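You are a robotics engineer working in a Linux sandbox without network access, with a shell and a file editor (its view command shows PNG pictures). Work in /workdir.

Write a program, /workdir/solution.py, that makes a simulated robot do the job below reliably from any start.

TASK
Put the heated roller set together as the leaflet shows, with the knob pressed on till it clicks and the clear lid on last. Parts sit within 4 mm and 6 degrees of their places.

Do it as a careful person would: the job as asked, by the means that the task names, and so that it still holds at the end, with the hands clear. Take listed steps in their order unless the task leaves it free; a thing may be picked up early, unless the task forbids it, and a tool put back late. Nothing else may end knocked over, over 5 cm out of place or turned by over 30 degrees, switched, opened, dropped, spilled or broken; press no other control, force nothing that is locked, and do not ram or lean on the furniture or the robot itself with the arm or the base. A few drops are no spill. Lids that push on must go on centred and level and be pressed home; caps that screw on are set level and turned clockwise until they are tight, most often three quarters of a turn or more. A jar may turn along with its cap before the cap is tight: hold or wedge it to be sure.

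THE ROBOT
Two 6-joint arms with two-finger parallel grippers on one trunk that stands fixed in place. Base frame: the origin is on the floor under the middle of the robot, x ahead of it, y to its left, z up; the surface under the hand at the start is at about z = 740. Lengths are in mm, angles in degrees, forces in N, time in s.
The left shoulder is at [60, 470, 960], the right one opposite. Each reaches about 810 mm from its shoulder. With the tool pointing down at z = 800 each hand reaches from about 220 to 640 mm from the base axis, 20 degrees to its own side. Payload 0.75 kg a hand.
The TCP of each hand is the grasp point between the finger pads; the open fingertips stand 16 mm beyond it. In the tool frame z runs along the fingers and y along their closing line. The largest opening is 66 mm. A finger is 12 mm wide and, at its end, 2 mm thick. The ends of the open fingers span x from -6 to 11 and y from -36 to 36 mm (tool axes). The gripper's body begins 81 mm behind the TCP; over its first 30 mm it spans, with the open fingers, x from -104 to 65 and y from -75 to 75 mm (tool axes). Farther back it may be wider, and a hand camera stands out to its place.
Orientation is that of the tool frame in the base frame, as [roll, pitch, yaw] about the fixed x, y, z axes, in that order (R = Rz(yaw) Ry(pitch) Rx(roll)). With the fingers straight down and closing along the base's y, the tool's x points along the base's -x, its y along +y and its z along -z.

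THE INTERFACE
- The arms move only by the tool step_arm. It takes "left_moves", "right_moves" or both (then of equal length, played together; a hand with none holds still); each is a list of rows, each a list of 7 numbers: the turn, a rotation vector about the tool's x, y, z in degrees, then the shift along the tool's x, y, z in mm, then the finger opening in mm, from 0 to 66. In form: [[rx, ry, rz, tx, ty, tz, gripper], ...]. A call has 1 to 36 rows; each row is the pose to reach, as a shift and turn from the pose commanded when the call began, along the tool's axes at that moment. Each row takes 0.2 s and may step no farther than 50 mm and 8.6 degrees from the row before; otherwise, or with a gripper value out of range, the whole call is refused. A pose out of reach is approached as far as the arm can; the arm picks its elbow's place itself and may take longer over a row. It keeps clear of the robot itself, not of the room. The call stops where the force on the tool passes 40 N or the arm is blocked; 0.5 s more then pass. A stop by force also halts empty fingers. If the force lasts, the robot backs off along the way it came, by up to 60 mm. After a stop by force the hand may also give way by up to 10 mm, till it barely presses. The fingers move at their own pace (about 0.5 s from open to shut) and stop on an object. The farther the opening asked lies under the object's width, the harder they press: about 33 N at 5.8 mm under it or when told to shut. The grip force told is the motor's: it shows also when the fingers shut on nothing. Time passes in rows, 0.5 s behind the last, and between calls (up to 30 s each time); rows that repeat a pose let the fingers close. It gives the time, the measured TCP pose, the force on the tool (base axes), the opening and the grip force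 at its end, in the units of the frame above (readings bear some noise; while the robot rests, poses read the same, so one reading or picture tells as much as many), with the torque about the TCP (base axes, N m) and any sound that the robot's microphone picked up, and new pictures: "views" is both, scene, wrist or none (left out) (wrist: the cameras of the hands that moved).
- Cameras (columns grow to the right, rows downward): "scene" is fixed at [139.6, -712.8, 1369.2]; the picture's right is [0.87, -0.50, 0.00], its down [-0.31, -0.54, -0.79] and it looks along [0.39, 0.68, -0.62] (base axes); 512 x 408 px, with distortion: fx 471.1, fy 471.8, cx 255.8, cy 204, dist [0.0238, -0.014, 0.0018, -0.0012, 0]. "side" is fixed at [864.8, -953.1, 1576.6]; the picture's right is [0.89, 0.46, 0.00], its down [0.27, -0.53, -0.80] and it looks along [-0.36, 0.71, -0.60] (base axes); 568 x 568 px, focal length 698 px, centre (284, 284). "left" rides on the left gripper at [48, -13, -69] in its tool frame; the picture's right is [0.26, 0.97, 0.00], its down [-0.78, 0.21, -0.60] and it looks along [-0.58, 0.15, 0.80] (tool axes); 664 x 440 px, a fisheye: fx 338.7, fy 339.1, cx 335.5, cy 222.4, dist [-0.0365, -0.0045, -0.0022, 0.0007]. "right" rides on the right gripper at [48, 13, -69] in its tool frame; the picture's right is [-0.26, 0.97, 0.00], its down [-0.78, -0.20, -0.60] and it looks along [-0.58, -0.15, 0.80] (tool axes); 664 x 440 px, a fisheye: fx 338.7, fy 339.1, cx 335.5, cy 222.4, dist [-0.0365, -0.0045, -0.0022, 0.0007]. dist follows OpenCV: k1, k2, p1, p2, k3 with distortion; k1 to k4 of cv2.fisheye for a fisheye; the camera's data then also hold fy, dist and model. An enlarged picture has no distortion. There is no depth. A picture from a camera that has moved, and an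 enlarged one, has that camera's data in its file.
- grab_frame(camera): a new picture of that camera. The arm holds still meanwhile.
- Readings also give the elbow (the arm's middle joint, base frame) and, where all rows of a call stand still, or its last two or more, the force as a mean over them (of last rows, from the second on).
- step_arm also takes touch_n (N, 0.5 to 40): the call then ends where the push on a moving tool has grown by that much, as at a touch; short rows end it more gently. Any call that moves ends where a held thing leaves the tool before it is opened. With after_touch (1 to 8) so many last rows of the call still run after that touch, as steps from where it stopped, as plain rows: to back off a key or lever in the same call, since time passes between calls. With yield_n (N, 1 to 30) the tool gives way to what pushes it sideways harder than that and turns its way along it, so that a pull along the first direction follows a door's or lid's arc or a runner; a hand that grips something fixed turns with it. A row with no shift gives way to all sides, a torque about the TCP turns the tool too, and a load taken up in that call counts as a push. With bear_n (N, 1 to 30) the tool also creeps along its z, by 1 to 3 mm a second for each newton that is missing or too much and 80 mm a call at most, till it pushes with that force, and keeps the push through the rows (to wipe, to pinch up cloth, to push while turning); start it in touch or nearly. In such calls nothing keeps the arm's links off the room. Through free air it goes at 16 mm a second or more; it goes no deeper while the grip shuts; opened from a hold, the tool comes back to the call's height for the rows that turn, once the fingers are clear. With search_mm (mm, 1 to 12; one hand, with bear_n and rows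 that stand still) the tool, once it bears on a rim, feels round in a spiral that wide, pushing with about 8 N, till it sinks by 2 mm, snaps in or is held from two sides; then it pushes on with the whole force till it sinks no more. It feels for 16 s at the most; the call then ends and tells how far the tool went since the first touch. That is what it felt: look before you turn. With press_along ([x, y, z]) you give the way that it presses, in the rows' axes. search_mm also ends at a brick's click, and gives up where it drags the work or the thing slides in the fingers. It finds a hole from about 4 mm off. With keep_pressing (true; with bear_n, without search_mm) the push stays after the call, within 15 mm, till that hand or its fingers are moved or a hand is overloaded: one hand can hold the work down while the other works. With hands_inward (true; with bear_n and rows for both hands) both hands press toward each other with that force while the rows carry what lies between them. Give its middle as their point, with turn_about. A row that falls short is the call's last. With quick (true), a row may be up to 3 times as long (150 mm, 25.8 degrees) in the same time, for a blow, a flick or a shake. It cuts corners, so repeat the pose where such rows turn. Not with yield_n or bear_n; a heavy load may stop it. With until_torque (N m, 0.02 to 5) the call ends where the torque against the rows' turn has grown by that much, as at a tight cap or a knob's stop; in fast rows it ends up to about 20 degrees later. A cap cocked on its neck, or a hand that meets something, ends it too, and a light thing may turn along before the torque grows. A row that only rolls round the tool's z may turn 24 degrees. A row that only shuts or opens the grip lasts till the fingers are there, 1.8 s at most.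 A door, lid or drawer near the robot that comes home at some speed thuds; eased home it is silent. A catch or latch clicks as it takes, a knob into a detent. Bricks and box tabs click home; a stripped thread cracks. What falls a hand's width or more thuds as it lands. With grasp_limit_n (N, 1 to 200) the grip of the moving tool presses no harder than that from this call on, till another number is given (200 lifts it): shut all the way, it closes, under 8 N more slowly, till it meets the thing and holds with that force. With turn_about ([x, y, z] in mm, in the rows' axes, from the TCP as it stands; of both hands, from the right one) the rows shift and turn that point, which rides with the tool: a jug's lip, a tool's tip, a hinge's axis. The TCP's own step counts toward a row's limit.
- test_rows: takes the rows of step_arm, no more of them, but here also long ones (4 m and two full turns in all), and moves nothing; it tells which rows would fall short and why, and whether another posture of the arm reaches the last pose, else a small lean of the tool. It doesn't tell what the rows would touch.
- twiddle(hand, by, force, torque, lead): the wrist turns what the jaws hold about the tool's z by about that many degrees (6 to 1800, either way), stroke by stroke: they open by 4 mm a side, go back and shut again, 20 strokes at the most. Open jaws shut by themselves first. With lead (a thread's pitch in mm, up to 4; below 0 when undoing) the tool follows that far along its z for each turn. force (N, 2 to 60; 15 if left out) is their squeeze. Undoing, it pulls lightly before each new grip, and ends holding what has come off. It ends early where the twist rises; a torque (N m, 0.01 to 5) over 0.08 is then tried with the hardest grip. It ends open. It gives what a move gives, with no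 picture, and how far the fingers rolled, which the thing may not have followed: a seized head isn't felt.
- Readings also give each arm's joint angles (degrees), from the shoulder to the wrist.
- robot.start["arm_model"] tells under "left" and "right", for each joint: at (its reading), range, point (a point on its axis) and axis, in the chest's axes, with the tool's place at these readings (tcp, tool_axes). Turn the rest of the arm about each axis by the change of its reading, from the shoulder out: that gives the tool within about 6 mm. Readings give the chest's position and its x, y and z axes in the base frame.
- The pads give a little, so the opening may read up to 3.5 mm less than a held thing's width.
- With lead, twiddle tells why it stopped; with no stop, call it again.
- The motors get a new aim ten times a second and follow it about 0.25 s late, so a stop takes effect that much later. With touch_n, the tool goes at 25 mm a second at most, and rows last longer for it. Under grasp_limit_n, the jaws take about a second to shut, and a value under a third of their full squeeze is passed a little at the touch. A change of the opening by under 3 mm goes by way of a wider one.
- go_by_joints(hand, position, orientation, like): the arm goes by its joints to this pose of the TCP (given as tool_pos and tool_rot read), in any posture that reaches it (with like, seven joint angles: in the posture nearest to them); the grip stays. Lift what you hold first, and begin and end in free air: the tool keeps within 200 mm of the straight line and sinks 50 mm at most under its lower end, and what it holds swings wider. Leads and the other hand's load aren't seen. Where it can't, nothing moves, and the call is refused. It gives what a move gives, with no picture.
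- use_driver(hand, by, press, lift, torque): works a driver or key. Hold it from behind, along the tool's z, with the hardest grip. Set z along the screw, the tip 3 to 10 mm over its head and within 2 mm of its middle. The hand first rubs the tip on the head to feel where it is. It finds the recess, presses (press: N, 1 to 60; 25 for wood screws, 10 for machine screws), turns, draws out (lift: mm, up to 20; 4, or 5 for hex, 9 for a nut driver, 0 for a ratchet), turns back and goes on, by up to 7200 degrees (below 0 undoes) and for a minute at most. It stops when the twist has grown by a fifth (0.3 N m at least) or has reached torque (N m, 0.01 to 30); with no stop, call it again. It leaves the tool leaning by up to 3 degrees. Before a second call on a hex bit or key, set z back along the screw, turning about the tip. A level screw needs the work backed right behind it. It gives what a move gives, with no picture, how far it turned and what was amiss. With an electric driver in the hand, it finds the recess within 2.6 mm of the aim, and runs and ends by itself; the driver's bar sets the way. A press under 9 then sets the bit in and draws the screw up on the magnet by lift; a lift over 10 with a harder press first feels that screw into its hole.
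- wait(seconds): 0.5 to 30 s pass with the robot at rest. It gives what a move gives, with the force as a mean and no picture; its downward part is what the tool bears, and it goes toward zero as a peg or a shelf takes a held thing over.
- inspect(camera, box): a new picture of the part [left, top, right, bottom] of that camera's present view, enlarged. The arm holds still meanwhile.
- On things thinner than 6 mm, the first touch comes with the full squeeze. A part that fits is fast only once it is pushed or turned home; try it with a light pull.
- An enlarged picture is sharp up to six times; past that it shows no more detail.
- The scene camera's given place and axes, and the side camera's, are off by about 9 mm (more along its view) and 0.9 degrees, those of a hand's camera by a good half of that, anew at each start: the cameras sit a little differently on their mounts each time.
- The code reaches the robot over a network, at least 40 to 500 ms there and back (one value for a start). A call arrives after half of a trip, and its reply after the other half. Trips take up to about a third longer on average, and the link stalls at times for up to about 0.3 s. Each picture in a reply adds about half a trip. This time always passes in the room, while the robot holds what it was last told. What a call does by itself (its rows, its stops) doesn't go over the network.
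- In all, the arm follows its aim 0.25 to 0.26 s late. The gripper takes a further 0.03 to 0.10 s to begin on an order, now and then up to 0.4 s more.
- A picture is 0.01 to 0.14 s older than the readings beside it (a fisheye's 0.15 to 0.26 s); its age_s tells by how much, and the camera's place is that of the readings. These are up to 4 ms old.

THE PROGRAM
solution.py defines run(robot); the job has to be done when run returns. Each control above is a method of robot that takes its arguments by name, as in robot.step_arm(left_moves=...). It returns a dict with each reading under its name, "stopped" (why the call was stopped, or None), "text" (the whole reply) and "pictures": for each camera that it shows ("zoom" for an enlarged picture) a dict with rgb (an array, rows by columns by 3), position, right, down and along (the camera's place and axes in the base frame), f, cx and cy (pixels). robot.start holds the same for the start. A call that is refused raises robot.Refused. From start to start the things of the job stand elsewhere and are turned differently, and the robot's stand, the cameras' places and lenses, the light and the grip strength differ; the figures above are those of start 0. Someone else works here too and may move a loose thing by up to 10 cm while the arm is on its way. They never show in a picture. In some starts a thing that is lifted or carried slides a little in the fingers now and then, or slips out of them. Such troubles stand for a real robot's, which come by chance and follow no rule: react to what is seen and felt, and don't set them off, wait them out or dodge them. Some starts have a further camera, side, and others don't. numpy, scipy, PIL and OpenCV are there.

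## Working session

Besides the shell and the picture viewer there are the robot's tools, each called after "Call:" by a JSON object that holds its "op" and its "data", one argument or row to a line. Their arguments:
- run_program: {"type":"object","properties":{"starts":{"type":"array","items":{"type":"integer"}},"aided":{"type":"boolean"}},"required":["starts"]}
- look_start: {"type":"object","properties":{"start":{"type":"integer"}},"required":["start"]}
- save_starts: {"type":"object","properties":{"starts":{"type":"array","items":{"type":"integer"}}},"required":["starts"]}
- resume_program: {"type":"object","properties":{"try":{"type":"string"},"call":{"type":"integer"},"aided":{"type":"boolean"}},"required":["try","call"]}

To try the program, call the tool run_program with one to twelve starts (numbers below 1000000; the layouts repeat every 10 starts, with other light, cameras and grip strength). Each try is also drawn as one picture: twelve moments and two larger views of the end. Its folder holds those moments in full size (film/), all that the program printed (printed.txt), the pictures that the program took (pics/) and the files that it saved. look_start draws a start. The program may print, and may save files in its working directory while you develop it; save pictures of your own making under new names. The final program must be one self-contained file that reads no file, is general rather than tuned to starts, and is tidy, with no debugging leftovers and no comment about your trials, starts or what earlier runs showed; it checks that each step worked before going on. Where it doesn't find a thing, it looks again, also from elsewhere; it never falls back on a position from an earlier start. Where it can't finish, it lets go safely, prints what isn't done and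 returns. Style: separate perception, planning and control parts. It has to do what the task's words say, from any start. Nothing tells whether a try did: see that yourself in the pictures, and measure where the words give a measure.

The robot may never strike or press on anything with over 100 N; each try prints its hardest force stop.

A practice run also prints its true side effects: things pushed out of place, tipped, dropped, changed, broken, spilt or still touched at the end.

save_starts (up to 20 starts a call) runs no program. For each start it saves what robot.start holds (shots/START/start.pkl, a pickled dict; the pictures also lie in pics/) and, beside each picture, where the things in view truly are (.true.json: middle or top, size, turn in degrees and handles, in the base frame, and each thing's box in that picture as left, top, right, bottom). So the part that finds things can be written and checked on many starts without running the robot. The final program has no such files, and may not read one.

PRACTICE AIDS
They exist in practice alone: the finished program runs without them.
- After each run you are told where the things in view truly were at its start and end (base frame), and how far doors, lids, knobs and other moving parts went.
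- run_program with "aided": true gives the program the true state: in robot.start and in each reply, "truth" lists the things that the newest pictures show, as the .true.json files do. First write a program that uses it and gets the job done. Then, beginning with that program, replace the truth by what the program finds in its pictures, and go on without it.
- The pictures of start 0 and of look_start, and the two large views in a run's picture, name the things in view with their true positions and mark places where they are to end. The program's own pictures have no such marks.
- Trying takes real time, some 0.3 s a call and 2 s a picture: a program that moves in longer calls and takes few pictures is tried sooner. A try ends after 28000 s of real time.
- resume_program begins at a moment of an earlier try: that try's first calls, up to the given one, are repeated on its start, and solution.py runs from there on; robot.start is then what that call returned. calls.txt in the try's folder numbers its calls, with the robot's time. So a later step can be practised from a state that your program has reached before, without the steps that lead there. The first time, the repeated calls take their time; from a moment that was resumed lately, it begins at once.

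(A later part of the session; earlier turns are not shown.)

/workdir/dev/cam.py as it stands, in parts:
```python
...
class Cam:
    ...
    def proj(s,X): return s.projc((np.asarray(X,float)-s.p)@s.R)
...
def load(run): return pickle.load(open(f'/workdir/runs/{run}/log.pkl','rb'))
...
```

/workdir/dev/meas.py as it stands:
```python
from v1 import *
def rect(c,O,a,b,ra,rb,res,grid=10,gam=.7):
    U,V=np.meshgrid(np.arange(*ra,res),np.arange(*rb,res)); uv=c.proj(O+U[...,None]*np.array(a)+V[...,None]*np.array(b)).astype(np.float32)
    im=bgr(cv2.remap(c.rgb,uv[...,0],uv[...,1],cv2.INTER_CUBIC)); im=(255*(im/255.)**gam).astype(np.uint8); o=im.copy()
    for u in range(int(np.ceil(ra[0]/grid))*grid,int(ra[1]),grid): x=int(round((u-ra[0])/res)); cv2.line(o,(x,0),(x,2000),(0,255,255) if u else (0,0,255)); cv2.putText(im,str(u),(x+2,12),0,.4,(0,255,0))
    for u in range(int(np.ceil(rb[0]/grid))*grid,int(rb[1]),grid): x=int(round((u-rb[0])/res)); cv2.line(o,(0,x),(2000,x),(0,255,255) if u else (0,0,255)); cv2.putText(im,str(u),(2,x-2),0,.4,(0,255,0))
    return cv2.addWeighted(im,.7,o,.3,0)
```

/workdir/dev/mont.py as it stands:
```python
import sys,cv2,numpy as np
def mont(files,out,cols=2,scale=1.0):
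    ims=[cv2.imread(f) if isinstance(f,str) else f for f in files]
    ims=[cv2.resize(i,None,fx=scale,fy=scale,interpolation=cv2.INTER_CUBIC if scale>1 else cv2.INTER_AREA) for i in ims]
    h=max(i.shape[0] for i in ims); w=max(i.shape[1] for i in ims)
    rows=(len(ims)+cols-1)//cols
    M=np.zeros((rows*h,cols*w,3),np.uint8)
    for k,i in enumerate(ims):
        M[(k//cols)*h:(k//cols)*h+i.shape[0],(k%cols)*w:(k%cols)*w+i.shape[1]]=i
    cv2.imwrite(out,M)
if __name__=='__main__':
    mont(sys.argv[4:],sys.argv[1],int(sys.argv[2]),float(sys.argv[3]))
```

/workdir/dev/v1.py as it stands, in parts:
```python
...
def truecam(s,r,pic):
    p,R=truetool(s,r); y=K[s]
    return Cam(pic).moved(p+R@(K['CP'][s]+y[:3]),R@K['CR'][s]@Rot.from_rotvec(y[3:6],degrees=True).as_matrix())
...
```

```bash
cd /workdir; cat dev/ba0.py dev/am3.py; ls runs/002_start2/pics runs/003_start0/pics runs/005_start0/pics; cat shots/0/pics/*side*.true.json | head -c 3000; ls shots/0 shots/0/pics
```

```text
from cam import *; from mont import mont
from scipy.optimize import least_squares
from scipy.ndimage import map_coordinates
def rings(g=None):
    # colour index, centre (u fwd, v left), outer, inner radius
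    out=[]
    for j in range(4): out.append((0,54,87-58*j,21,16))
    for j in range(3): out.append((1,0,90-53*j,18,12))
    for j in range(3): out.append((2,-53,90-53*j,15,9))
    return np.array(out,float)
def chroma(rgb):
    f=cv2.GaussianBlur(rgb.astype(np.float32),(0,0),0.6); r,g,b=f[...,0],f[...,1],f[...,2]; s=(r+g+b)/3+25
    return np.stack([(0.5*(r+b)+0.3*(b-r)-g)/s,(0.8*g+0.2*b-r)/s,(r-0.8*g-0.2*b)/s],0)
def samp(im,uv): return map_coordinates(im,[uv[...,1],uv[...,0]],order=1,mode='constant',cval=np.nan)
A=np.linspace(0,2*np.pi,40,endpoint=False); E=np.stack([np.cos(A),np.sin(A),0*A],1)
def mv(c,x): return c.moved(c.p+x[:3],Rot.from_rotvec(x[3:]/200).as_matrix()@c.R)
def coarse(c,G,O):
    ch=chroma(c.rgb); best=(-1e9,)
    res=1.5
    X,Y=np.meshgrid(np.arange(-130,130,res),np.arange(-160,160,res),indexing='ij')
    uv=c.proj(np.stack([X,Y,0*X],-1)+O).astype(np.float32)
    T=np.stack([np.clip(cv2.remap(k,uv[...,0],uv[...,1],cv2.INTER_LINEAR),-.1,.5) for k in ch],-1)
    for sc in (0.94,0.97,1,1.03,1.06):
      for yaw in (-3,0,3):
        P=G.copy(); P[:,1:3]=P[:,1:3]@rz(yaw)[:2,:2].T; P[:,1:]*=sc
        K=np.zeros((X.shape[0]-54,X.shape[1]-54,3),np.float32); x,y=X[27:-27,27:-27],Y[27:-27,27:-27]
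        for k,u,v,ro,ri in P:
            d=np.hypot(x-u,y-v); m=(d<ro)&(d>ri); n=(d>ro+1)&(d<ro+6)
            K[m,int(k)]+=1/m.sum(); K[n,int(k)]-=1/n.sum()
        S=cv2.matchTemplate(T,K,cv2.TM_CCORR); i,j=np.unravel_index(S.argmax(),S.shape)
        if S.max()>best[0]: best=(S.max(),P[:,1:3]+[(i-27)*res,(j-27)*res])
    uv=c.proj(np.c_[best[1],np.zeros(10)]+O); X=np.c_[G[:,1:3],np.zeros(10)]+O
    x=least_squares(lambda x:np.r_[(mv(c,x).proj(X)-uv).ravel(),x*0.02],np.zeros(6)).x
    return mv(c,x),ch
def measure(c,ch,G,O,w):
    obs=[]
    for i,(k,u,v,ro,ri) in enumerate(G):
        for e,(r,sg) in enumerate(((ro,-1),(ri,1))):
            X=O+[u,v,0]+E*r; p=c.proj(X); t=c.proj(X+np.cross([0,0,1],E)*.1)-p; n=np.stack([t[:,1],-t[:,0]],1); n/=np.linalg.norm(n,axis=1,keepdims=True)
            n*=np.sign(((c.proj(X+E*.1)-p)*n).sum(1))[:,None]
            s=np.arange(-w-1,w+1.01,.25); pr=samp(ch[int(k)],p[:,None]+n[:,None]*s[:,None])
            g=sg*(pr[:,8:]-pr[:,:-8]); s2=s[4:-4]
            for a in range(len(A)):
                if np.isnan(g[a]).any(): continue
                j=g[a].argmax()
                if g[a,j]<0.06 or j==0 or j==len(s2)-1: continue
                d=s2[j]+.25*.5*(g[a,j-1]-g[a,j+1])/(g[a,j-1]-2*g[a,j]+g[a,j+1]-1e-9)
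                obs.append((i,e,a,*(p[a]+n[a]*d),*n[a],g[a,j]))
    return np.array(obs)
def resid(c,obs,G,O):
    i,e,a=obs[:,:3].T.astype(int); X=O+np.c_[G[i,1:3],0*i]+E[a]*G[i,3+e][:,None]
    return ((c.proj(X)-obs[:,3:5])*obs[:,5:7]).sum(1)
def fit(c,G,O):
    c,ch=coarse(c,G,O)
    for w in (4,3,2):
        obs=measure(c,ch,G,O,w)
        x=least_squares(lambda x:np.r_[resid(mv(c,x),obs,G,O),x*0.01],np.zeros(6),loss='cauchy',f_scale=.5).x; c=mv(c,x)
    return c,ch,obs
if __name__=='__main__':
    L=[e for e in load('004_start0') if e['side']!='x' and e['r'].get('pictures')]
    G=rings(); O=np.array([560,78,793.])
    for it in range(2):
        V=[fit(Cam(e['r']['pictures'][e['side']]),G,O) for e in L]
        for k in range(6):
            def f(x):
                g=G.copy(); g[:,1:]+=x.reshape(10,4); return np.concatenate([resid(c,o,g,O) for c,ch,o in V]+[x*.1])
            G[:,1:]+=least_squares(f,np.zeros(40),loss='cauchy',f_scale=.5).x.reshape(10,4)
            V=[(mv(c,least_squares(lambda x:np.r_[resid(mv(c,x),o,G,O),x*0.01],np.zeros(6),loss='cauchy',f_scale=.5).x),ch,o) for c,ch,o in V]
        print(G.round(2))
    for e,(c,ch,o) in zip(L,V):
        c0=Cam(e['r']['pictures'][e['side']]); print(e['side'],len(o),np.median(abs(resid(c,o,G,O))).round(2),(c.p-c0.p).round(1),Rot.from_matrix(c.R@c0.R.T).as_rotvec(degrees=True).round(1))
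    pickle.dump((G,O,[v[0] for v in V],[v[2] for v in V]),open('ba0.pkl','wb'))
from am0 import *
np.set_printoptions(suppress=True,linewidth=200,precision=3)
CR0={s:CR[s] for s in CR}; CP0={'left':np.array([47.8,-12.7,-69.6]),'right':np.array([48.4,12.8,-68.9])}
def campose(s,y,p,R):
    q=ik(s,p,R); pt,Rt=fk(s,q+y[6:])
    return pt+Rt@(CP0[s]+y[:3]),Rt@CR0[s]@Rot.from_rotvec(y[3:6],degrees=True).as_matrix()
def f(x,prior=True):
    r=[]; Rb=rz(x[3])
    for d in D:
        y=x[5:17] if d['s']=='left' else x[17:]
        cp,cR=campose(d['s'],y,d['p'],d['R'])
        seen=d['c'].R.T@(O-d['c'].p)*58/59.97
        r.append(np.r_[cp+cR@seen-O-x[:3],6*Rot.from_matrix(Rb@d['c'].R@cR.T).as_rotvec(degrees=True)]/.4)
    sg=np.r_[[100]*5,([3.5]*3+[.4]*3+[1,1,1,2,2,4])*2]
    return np.r_[np.ravel(r),x/sg] if prior else np.array(r)*.4
res=least_squares(f,np.zeros(29)); x=res.x; r=f(x,False)
print('rms',r.std(0)/[1,1,1,6,6,6]); print(x[:5]); print(x[5:].reshape(4,6)); print(np.sqrt(np.diag(np.linalg.inv(res.J.T@res.J if hasattr(res,'J') else res.jac.T@res.jac))))
pickle.dump(dict(left=x[5:17],right=x[17:],CR=CR0,CP=CP0),open('cal0.pkl','wb'))
P=(np.c_[G[:,1:3],0*H]*58/59.97)@rz(x[3]).T+O+x[:3]; print(P)
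runs/002_start2/pics:
000_left.json
000_left.png
000_right.json
000_right.png
000_scene.json
000_scene.png
000_side.json
000_side.png
001_zoom.json
001_zoom.png
002_zoom.json
002_zoom.png
003_zoom.json
003_zoom.png
004_zoom.json
004_zoom.png
005_zoom.json
005_zoom.png
006_zoom.json
006_zoom.png

runs/003_start0/pics:
000_left.json
000_left.png
000_right.json
000_right.png
000_scene.json
000_scene.png
000_side.json
000_side.png
003_left.json
003_left.png
004_zoom.json
004_zoom.png
007_left.json
007_left.png
008_zoom.json
008_zoom.png
010_left.json
010_left.png
011_zoom.json
011_zoom.png
013_left.json
013_left.png
014_zoom.json
014_zoom.png
017_left.json
017_left.png
018_zoom.json
018_zoom.png
020_left.json
020_left.png
021_zoom.json
021_zoom.png
024_left.json
024_left.png
025_zoom.json
025_zoom.png
027_left.json
027_left.png
028_zoom.json
028_zoom.png
031_left.json
031_left.png
032_zoom.json
032_zoom.png
034_left.json
034_left.png
035_zoom.json
035_zoom.png
038_left.json
038_left.png
039_zoom.json
039_zoom.png
042_left.json
042_left.png
044_zoom.json
044_zoom.png

runs/005_start0/pics:
000_left.json
000_left.png
000_right.json
000_right.png
000_scene.json
000_scene.png
000_side.json
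000_side.png
{"time_s": 0.0, "things": [{"name": "large hair roller", "centre": [561.0, -350.0, 771.0], "size": [38.0, 36.0, 62.0], "yaw": -102.0, "tilt": 0, "foot_top_z": [740.0, 802.0], "box": [272, 426, 298, 473]}, {"name": "large hair roller", "centre": [729.0, -191.0, 758.0], "size": [38.0, 36.0, 62.0], "yaw": -101.0, "tilt": 90, "foot_top_z": [732.0, 784.0], "box": [405, 401, 452, 441]}, {"name": "large hair roller", "centre": [455.0, -190.0, 779.0], "size": [38.0, 36.0, 62.0], "yaw": -10.0, "tilt": 0, "foot_top_z": [748.0, 810.0], "box": [260, 335, 283, 377]}, {"name": "large hair roller", "centre": [443.0, -368.0, 771.0], "size": [38.0, 36.0, 62.0], "yaw": 4.0, "tilt": 0, "foot_top_z": [740.0, 802.0], "box": [195, 407, 223, 453]}, {"name": "medium hair roller", "centre": [641.0, -239.0, 779.0], "size": [32.0, 30.0, 62.0], "yaw": -177.0, "tilt": 0, "foot_top_z": [748.0, 810.0], "box": [353, 392, 376, 434]}, {"name": "medium hair roller", "centre": [321.0, 186.0, 771.0], "size": [32.0, 30.0, 62.0], "yaw": 23.0, "tilt": 0, "foot_top_z": [740.0, 802.0], "box": [290, 217, 305, 249]}, {"name": "medium hair roller", "centre": [563.0, -238.0, 779.0], "size": [32.0, 30.0, 62.0], "yaw": 49.0, "tilt": 0, "foot_top_z": [748.0, 810.0], "box": [308, 375, 329, 417]}, {"name": "small hair roller", "centre": [320.0, -216.0, 771.0], "size": [25.0, 24.0, 62.0], "yaw": -49.0, "tilt": 0, "foot_top_z": [740.0, 802.0], "box": [186, 327, 203, 363]}, {"name": "small hair roller", "centre": [371.0, -369.0, 752.0], "size": [25.0, 24.0, 62.0], "yaw": 10.0, "tilt": 90, "foot_top_z": [740.0, 764.0], "box": [155, 404, 186, 443]}, {"name": "small hair roller", "centre": [601.0, -166.0, 779.0], "size": [25.0, 24.0, 62.0], "yaw": -5.0, "tilt": 0, "foot_top_z": [748.0, 810.0], "box": [349, 356, 367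, 394]}, {"name": "clip rack", "centre": [407.0, -106.0, 761.0], "size": [41.0, 92.0, 26.0], "yaw": -96.0, "tilt": 0, "foot_top_z": [748.0, 774.0], "box": [242, 313, 297, 348]}, {"name": "claw clip", "centre": [371.0, 124.0, 767.0], "size": [30.0, 18.0, 38.0], "yaw": 3.0, "tilt": 0, "foot_top_z": [748.0, 786.0], "box": [297, 244, 314, 266]}, {"name": "claw clip", "centre": [327.0, 53.0, 759.0], "size": [30.0, 18.0, 38.0], "yaw": -104.0, "tilt": 0, "foot_top_z": [740.0, 778.0], "box": [263, 259, 279, 282]}, {"name": "claw clip", "centre": [578.0, 267.0, 767.0], "size": [30.0, 18.0, 38.0], "yaw": 130.0, "tilt": 0, "foot_top_z": [748.0, 786.0], "box": [417, 235, 431, 256]}, {"name": "claw clip", "centre": [408.0, 36.0, 767.0], "size": [30.0, 18.0, 38.0], "yaw": -127.0, "tilt": 0, "foot_top_z": [748.0, 786.0], "box": [295, 271, 312, 294]}, {"name": "clear heater lid", "centre": [546.0, 384.0, 800.0], "size": [246.0, 166.0, 104.0], "yaw": -179.0, "tilt": 0, "foot_top_z": [748.0, 852.0], "box": [362, 165, 495, 255]}]}shots/0:
pics
start.pkl

shots/0/pics:
000_left.json
000_left.png
000_left.true.json
000_right.json
000_right.png
000_right.true.json
000_scene.json
000_scene.png
000_scene.true.json
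000_side.json
000_side.png
000_side.true.json
```

```bash
cd /workdir; P=runs/007_start0/pics; python3 dev/mont.py dev/m.png 4 0.7 $P/004_zoom.png $P/006_zoom.png $P/009_zoom.png $P/010_zoom.png $P/012_zoom.png $P/013_zoom.png $P/016_zoom.png $P/019_zoom.png $P/022_zoom.png $P/024_zoom.png $P/035_zoom.png $P/039_zoom.png; python3 dev/mont.py dev/m2.png 3 0.7 runs/002_start2/pics/00[1-6]_zoom.png
```

```text
(no output)
```

View /workdir/dev/m.png

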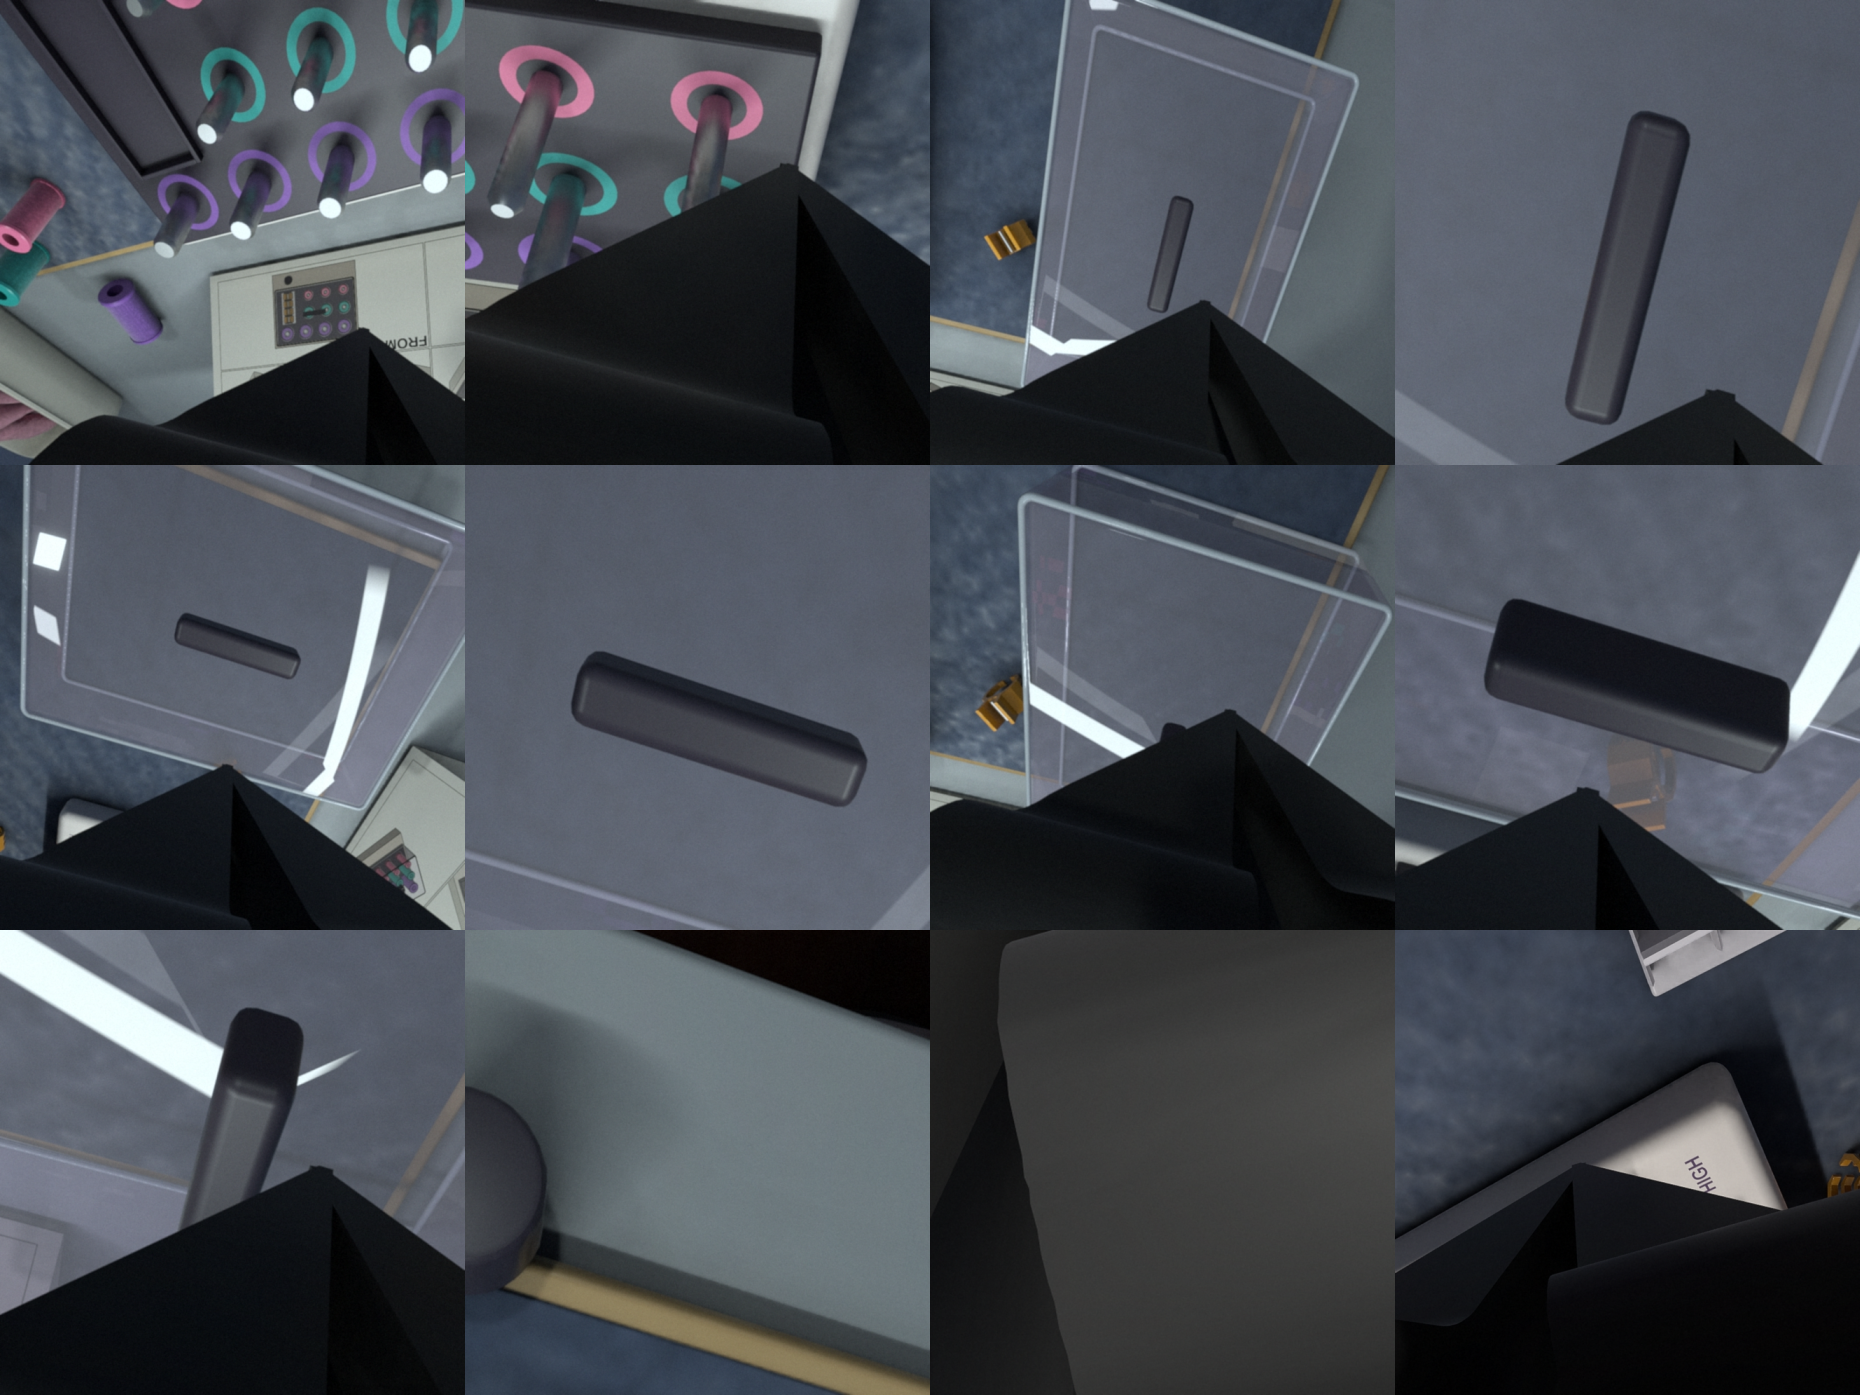

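View /workdir/dev/m2.png

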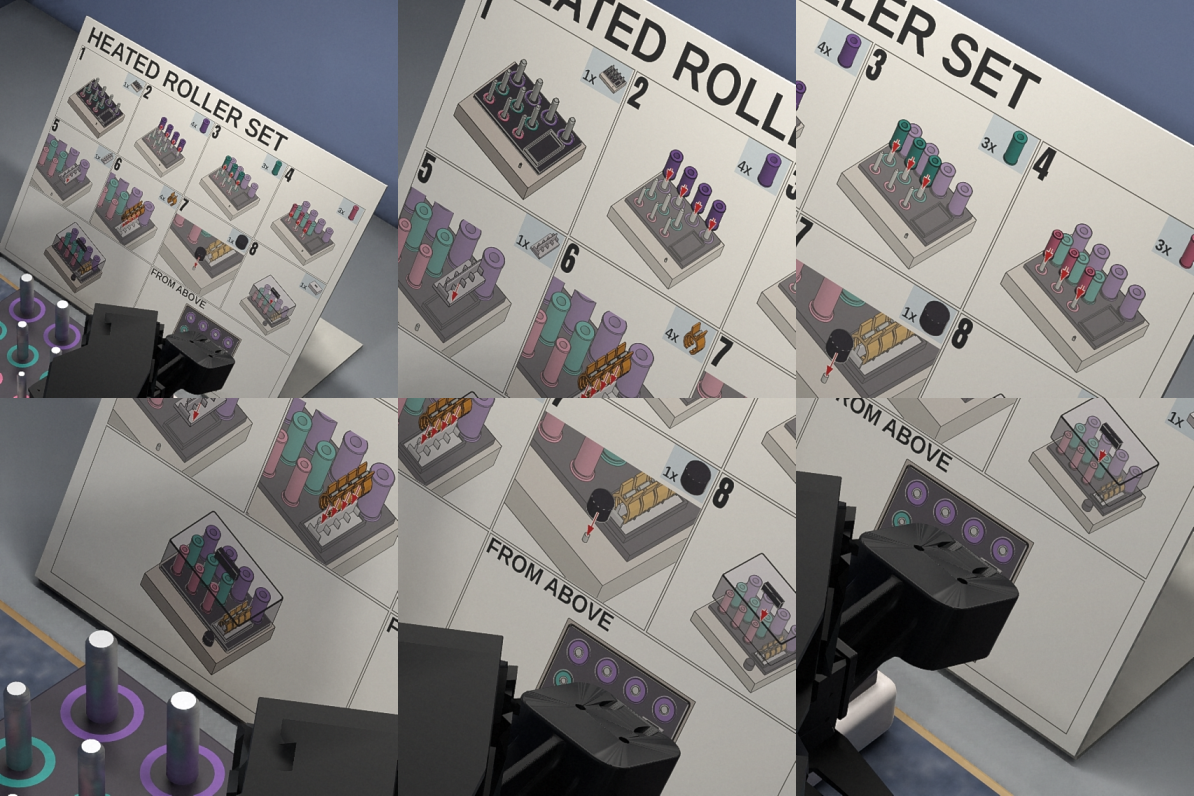

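```bash
cd /workdir/dev; cat > g1.py <<'E'
from meas import *
L=load('007_start0')
V=[]
for e in L:
    P=e['r'].get('pictures') or {}
    if 'zoom' in P: V.append(('z',truecam(e['side'],e['prev'],P['zoom'])))
    elif e['side'] in P: V.append(('f',truecam(e['side'],e['r'],P[e['side']])))
Z=[c for k,c in V if k=='z']; F=[c for k,c in V if k=='f']
if __name__=='__main__':
    def pix(x,y):
        k=int(x//465)+4*int(y//465); k=[0,1,2,3,4,5,6,7,8,9,11,12][k]; return Z[k],np.array([(x%465+.5)/.7-.5,(y%465+.5)/.7-.5])
    def tri(*pts):
        A=np.zeros((3,3)); b=np.zeros(3)
        for p in pts:
            c,uv=pix(*p); d=c.ray(uv); M=np.eye(3)-np.outer(d,d); A+=M; b+=M@c.p
        X=np.linalg.solve(A,b); return X.round(1),[round(float(np.linalg.norm(pix(*p)[0].proj(X)-pix(*p)[1])),1) for p in pts]
    print(tri((1355,78),(1390,612)),tri((1660,125),(1500+0,665),(250,1100)))
    O=np.array([541,384,0.]); ims=[]
    for k,z in ((3,853),(5,853)): ims.append(rect(Z[k],O+[0,0,z],[0,-1,0],[-1,0,0],(-50,50),(-50,50),.2))
    ims.append(rect(Z[7],O+[0,6,0],[1,0,0],[0,0,-1],(-50,50),(-900,-800),.2))
    for k,z in ((2,834),(4,834),(6,749)): ims.append(rect(F[[0,0,2,0,3,0,4][k]],O+[0,0,z],[0,-1,0],[-1,0,0],(-150,150),(-150,150),.6,20))
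    mont(ims,'m.png',3,1)
E
python3 g1.py
```

```text
(array([419.6, 462.6, 829. ]), [1.4, 1.8]) (array([509.4, 384. , 849.7]), [8.7, 10.9, 16.1])
```

View /workdir/dev/m.png

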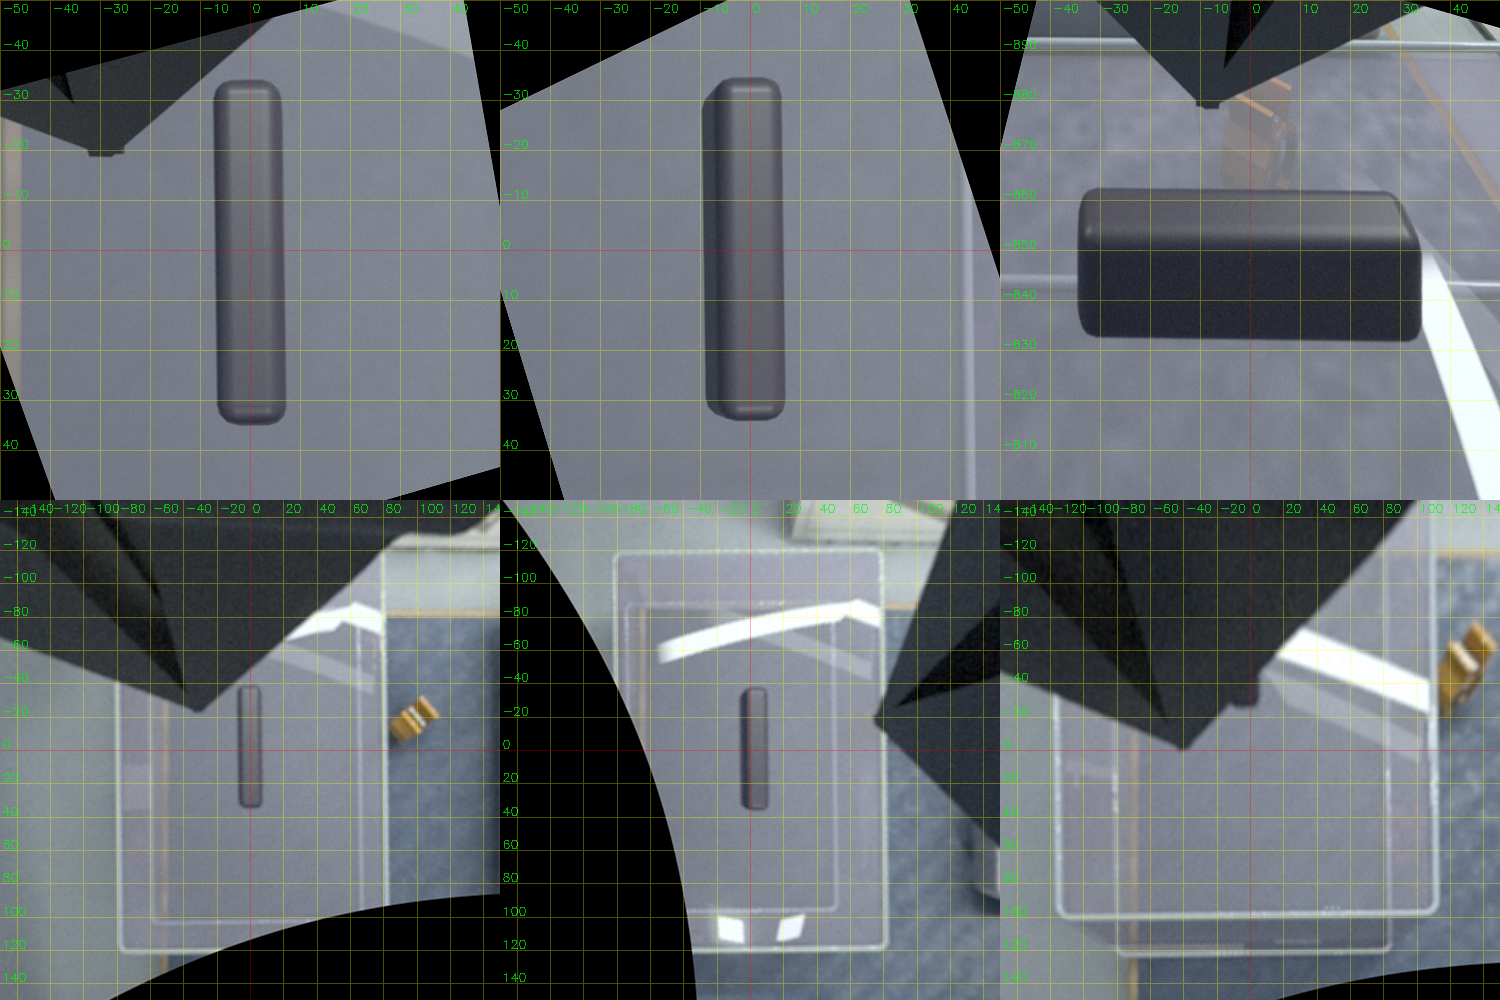

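```bash
cd /workdir/dev; cat > g2.py <<'E'
from g1 import *
L=[e for e in load('004_start0') if e['side']!='x' and e['r'].get('pictures')]
C=[truecam(e['side'],e['r'],e['r']['pictures'][e['side']]) for e in L]
O=np.array([561.5,67.4,793.6])
if __name__=='__main__':
    ims=[]
    for z in (0,-5,-10,-45):
        U,V=np.meshgrid(np.arange(-170,170,.4),np.arange(-120,150,.4)); S=[]
        for c in C:
            uv=c.proj(O+[0,0,z]+U[...,None]*[0,-1,0]+V[...,None]*[-1,0,0]).astype(np.float32)
            im=cv2.remap(c.rgb,uv[...,0],uv[...,1],cv2.INTER_LINEAR).astype(np.float32); im[im.max(-1)<25]=np.nan; S.append(im)
        im=bgr(np.nan_to_num(np.nanmedian(S,0)).astype(np.uint8)); o=im.copy()
        for u in range(-160,170,20): x=int(round((u+170)/.4)); cv2.line(o,(x,0),(x,2000),(0,255,255)); cv2.putText(im,str(-u),(x+2,12),0,.4,(0,255,0))
        for u in range(-120,150,20): x=int(round((u+120)/.4)); cv2.line(o,(0,x),(2000,x),(0,255,255)); cv2.putText(im,str(-u),(2,x-2),0,.4,(0,255,0))
        ims.append(cv2.addWeighted(im,.8,o,.2,0))
    mont(ims,'m.png',2,1)
E
python3 g2.py 2>/dev/null
```

```text
(no output)
```

View /workdir/dev/m.png

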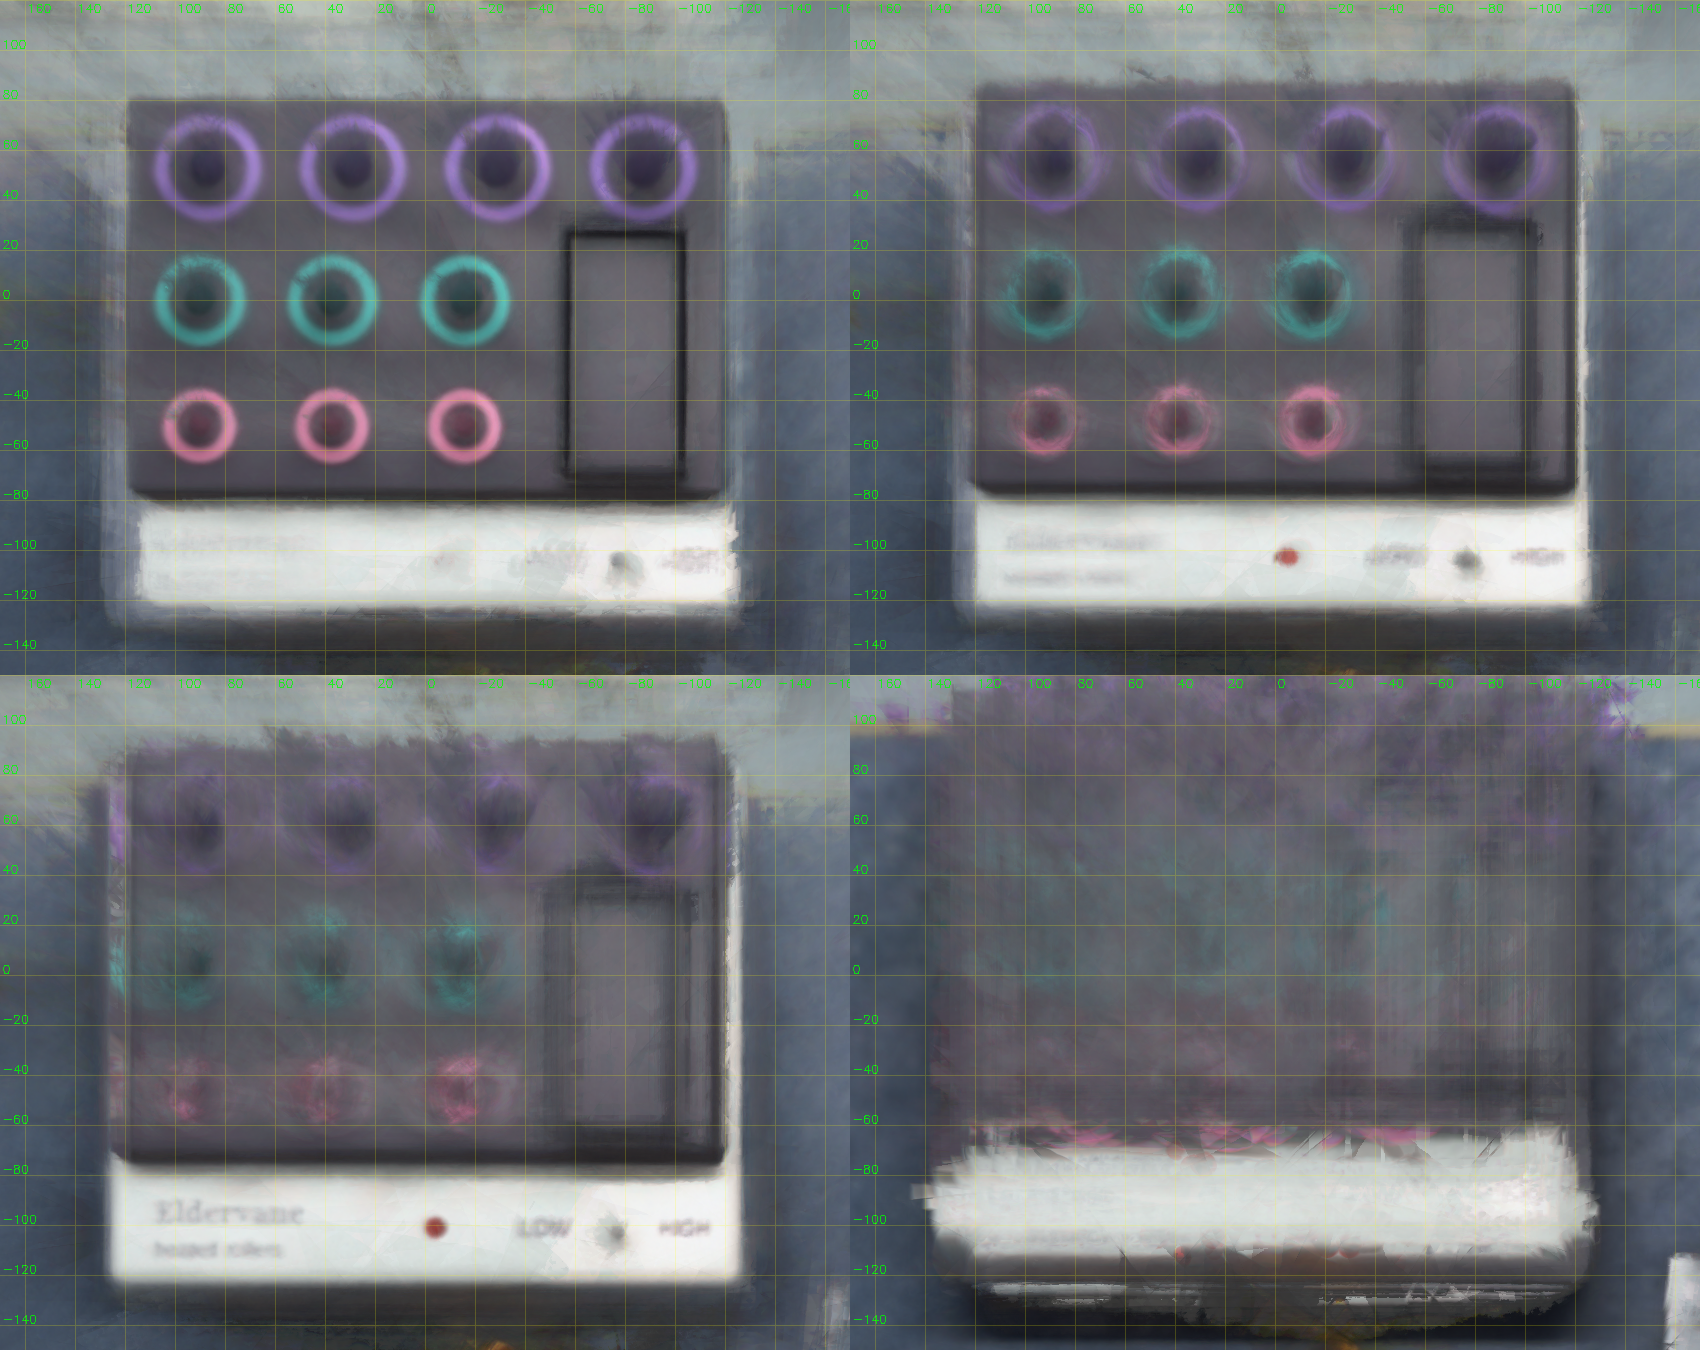

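```bash
cd /workdir; python3 dev/mont.py dev/m.png 3 1 shots/0/pics/000_left.png shots/5/pics/000_left.png shots/5/pics/000_right.png runs/007_start0/pics/025_left.png runs/007_start0/pics/028_left.png runs/007_start0/pics/029_left.png; ls shots/*/pics/000_side.png; python3 dev/mont.py dev/m2.png 4 0.95 $(for i in 0 1 2 3 4 5 6 7 8 9; do if [ -f shots/$i/pics/000_side.png ]; then echo shots/$i/pics/000_side.png; elif [ -f shots/1$i/pics/000_side.png ]; then echo shots/1$i/pics/000_side.png; else echo shots/$i/pics/000_scene.png; fi; done)
```

```text
shots/0/pics/000_side.png
shots/1/pics/000_side.png
shots/10/pics/000_side.png
shots/11/pics/000_side.png
shots/12/pics/000_side.png
shots/13/pics/000_side.png
shots/14/pics/000_side.png
shots/15/pics/000_side.png
shots/16/pics/000_side.png
shots/17/pics/000_side.png
shots/18/pics/000_side.png
shots/19/pics/000_side.png
shots/2/pics/000_side.png
shots/3/pics/000_side.png
shots/4/pics/000_side.png
shots/5/pics/000_side.png
shots/6/pics/000_side.png
shots/7/pics/000_side.png
shots/8/pics/000_side.png
shots/9/pics/000_side.png
```

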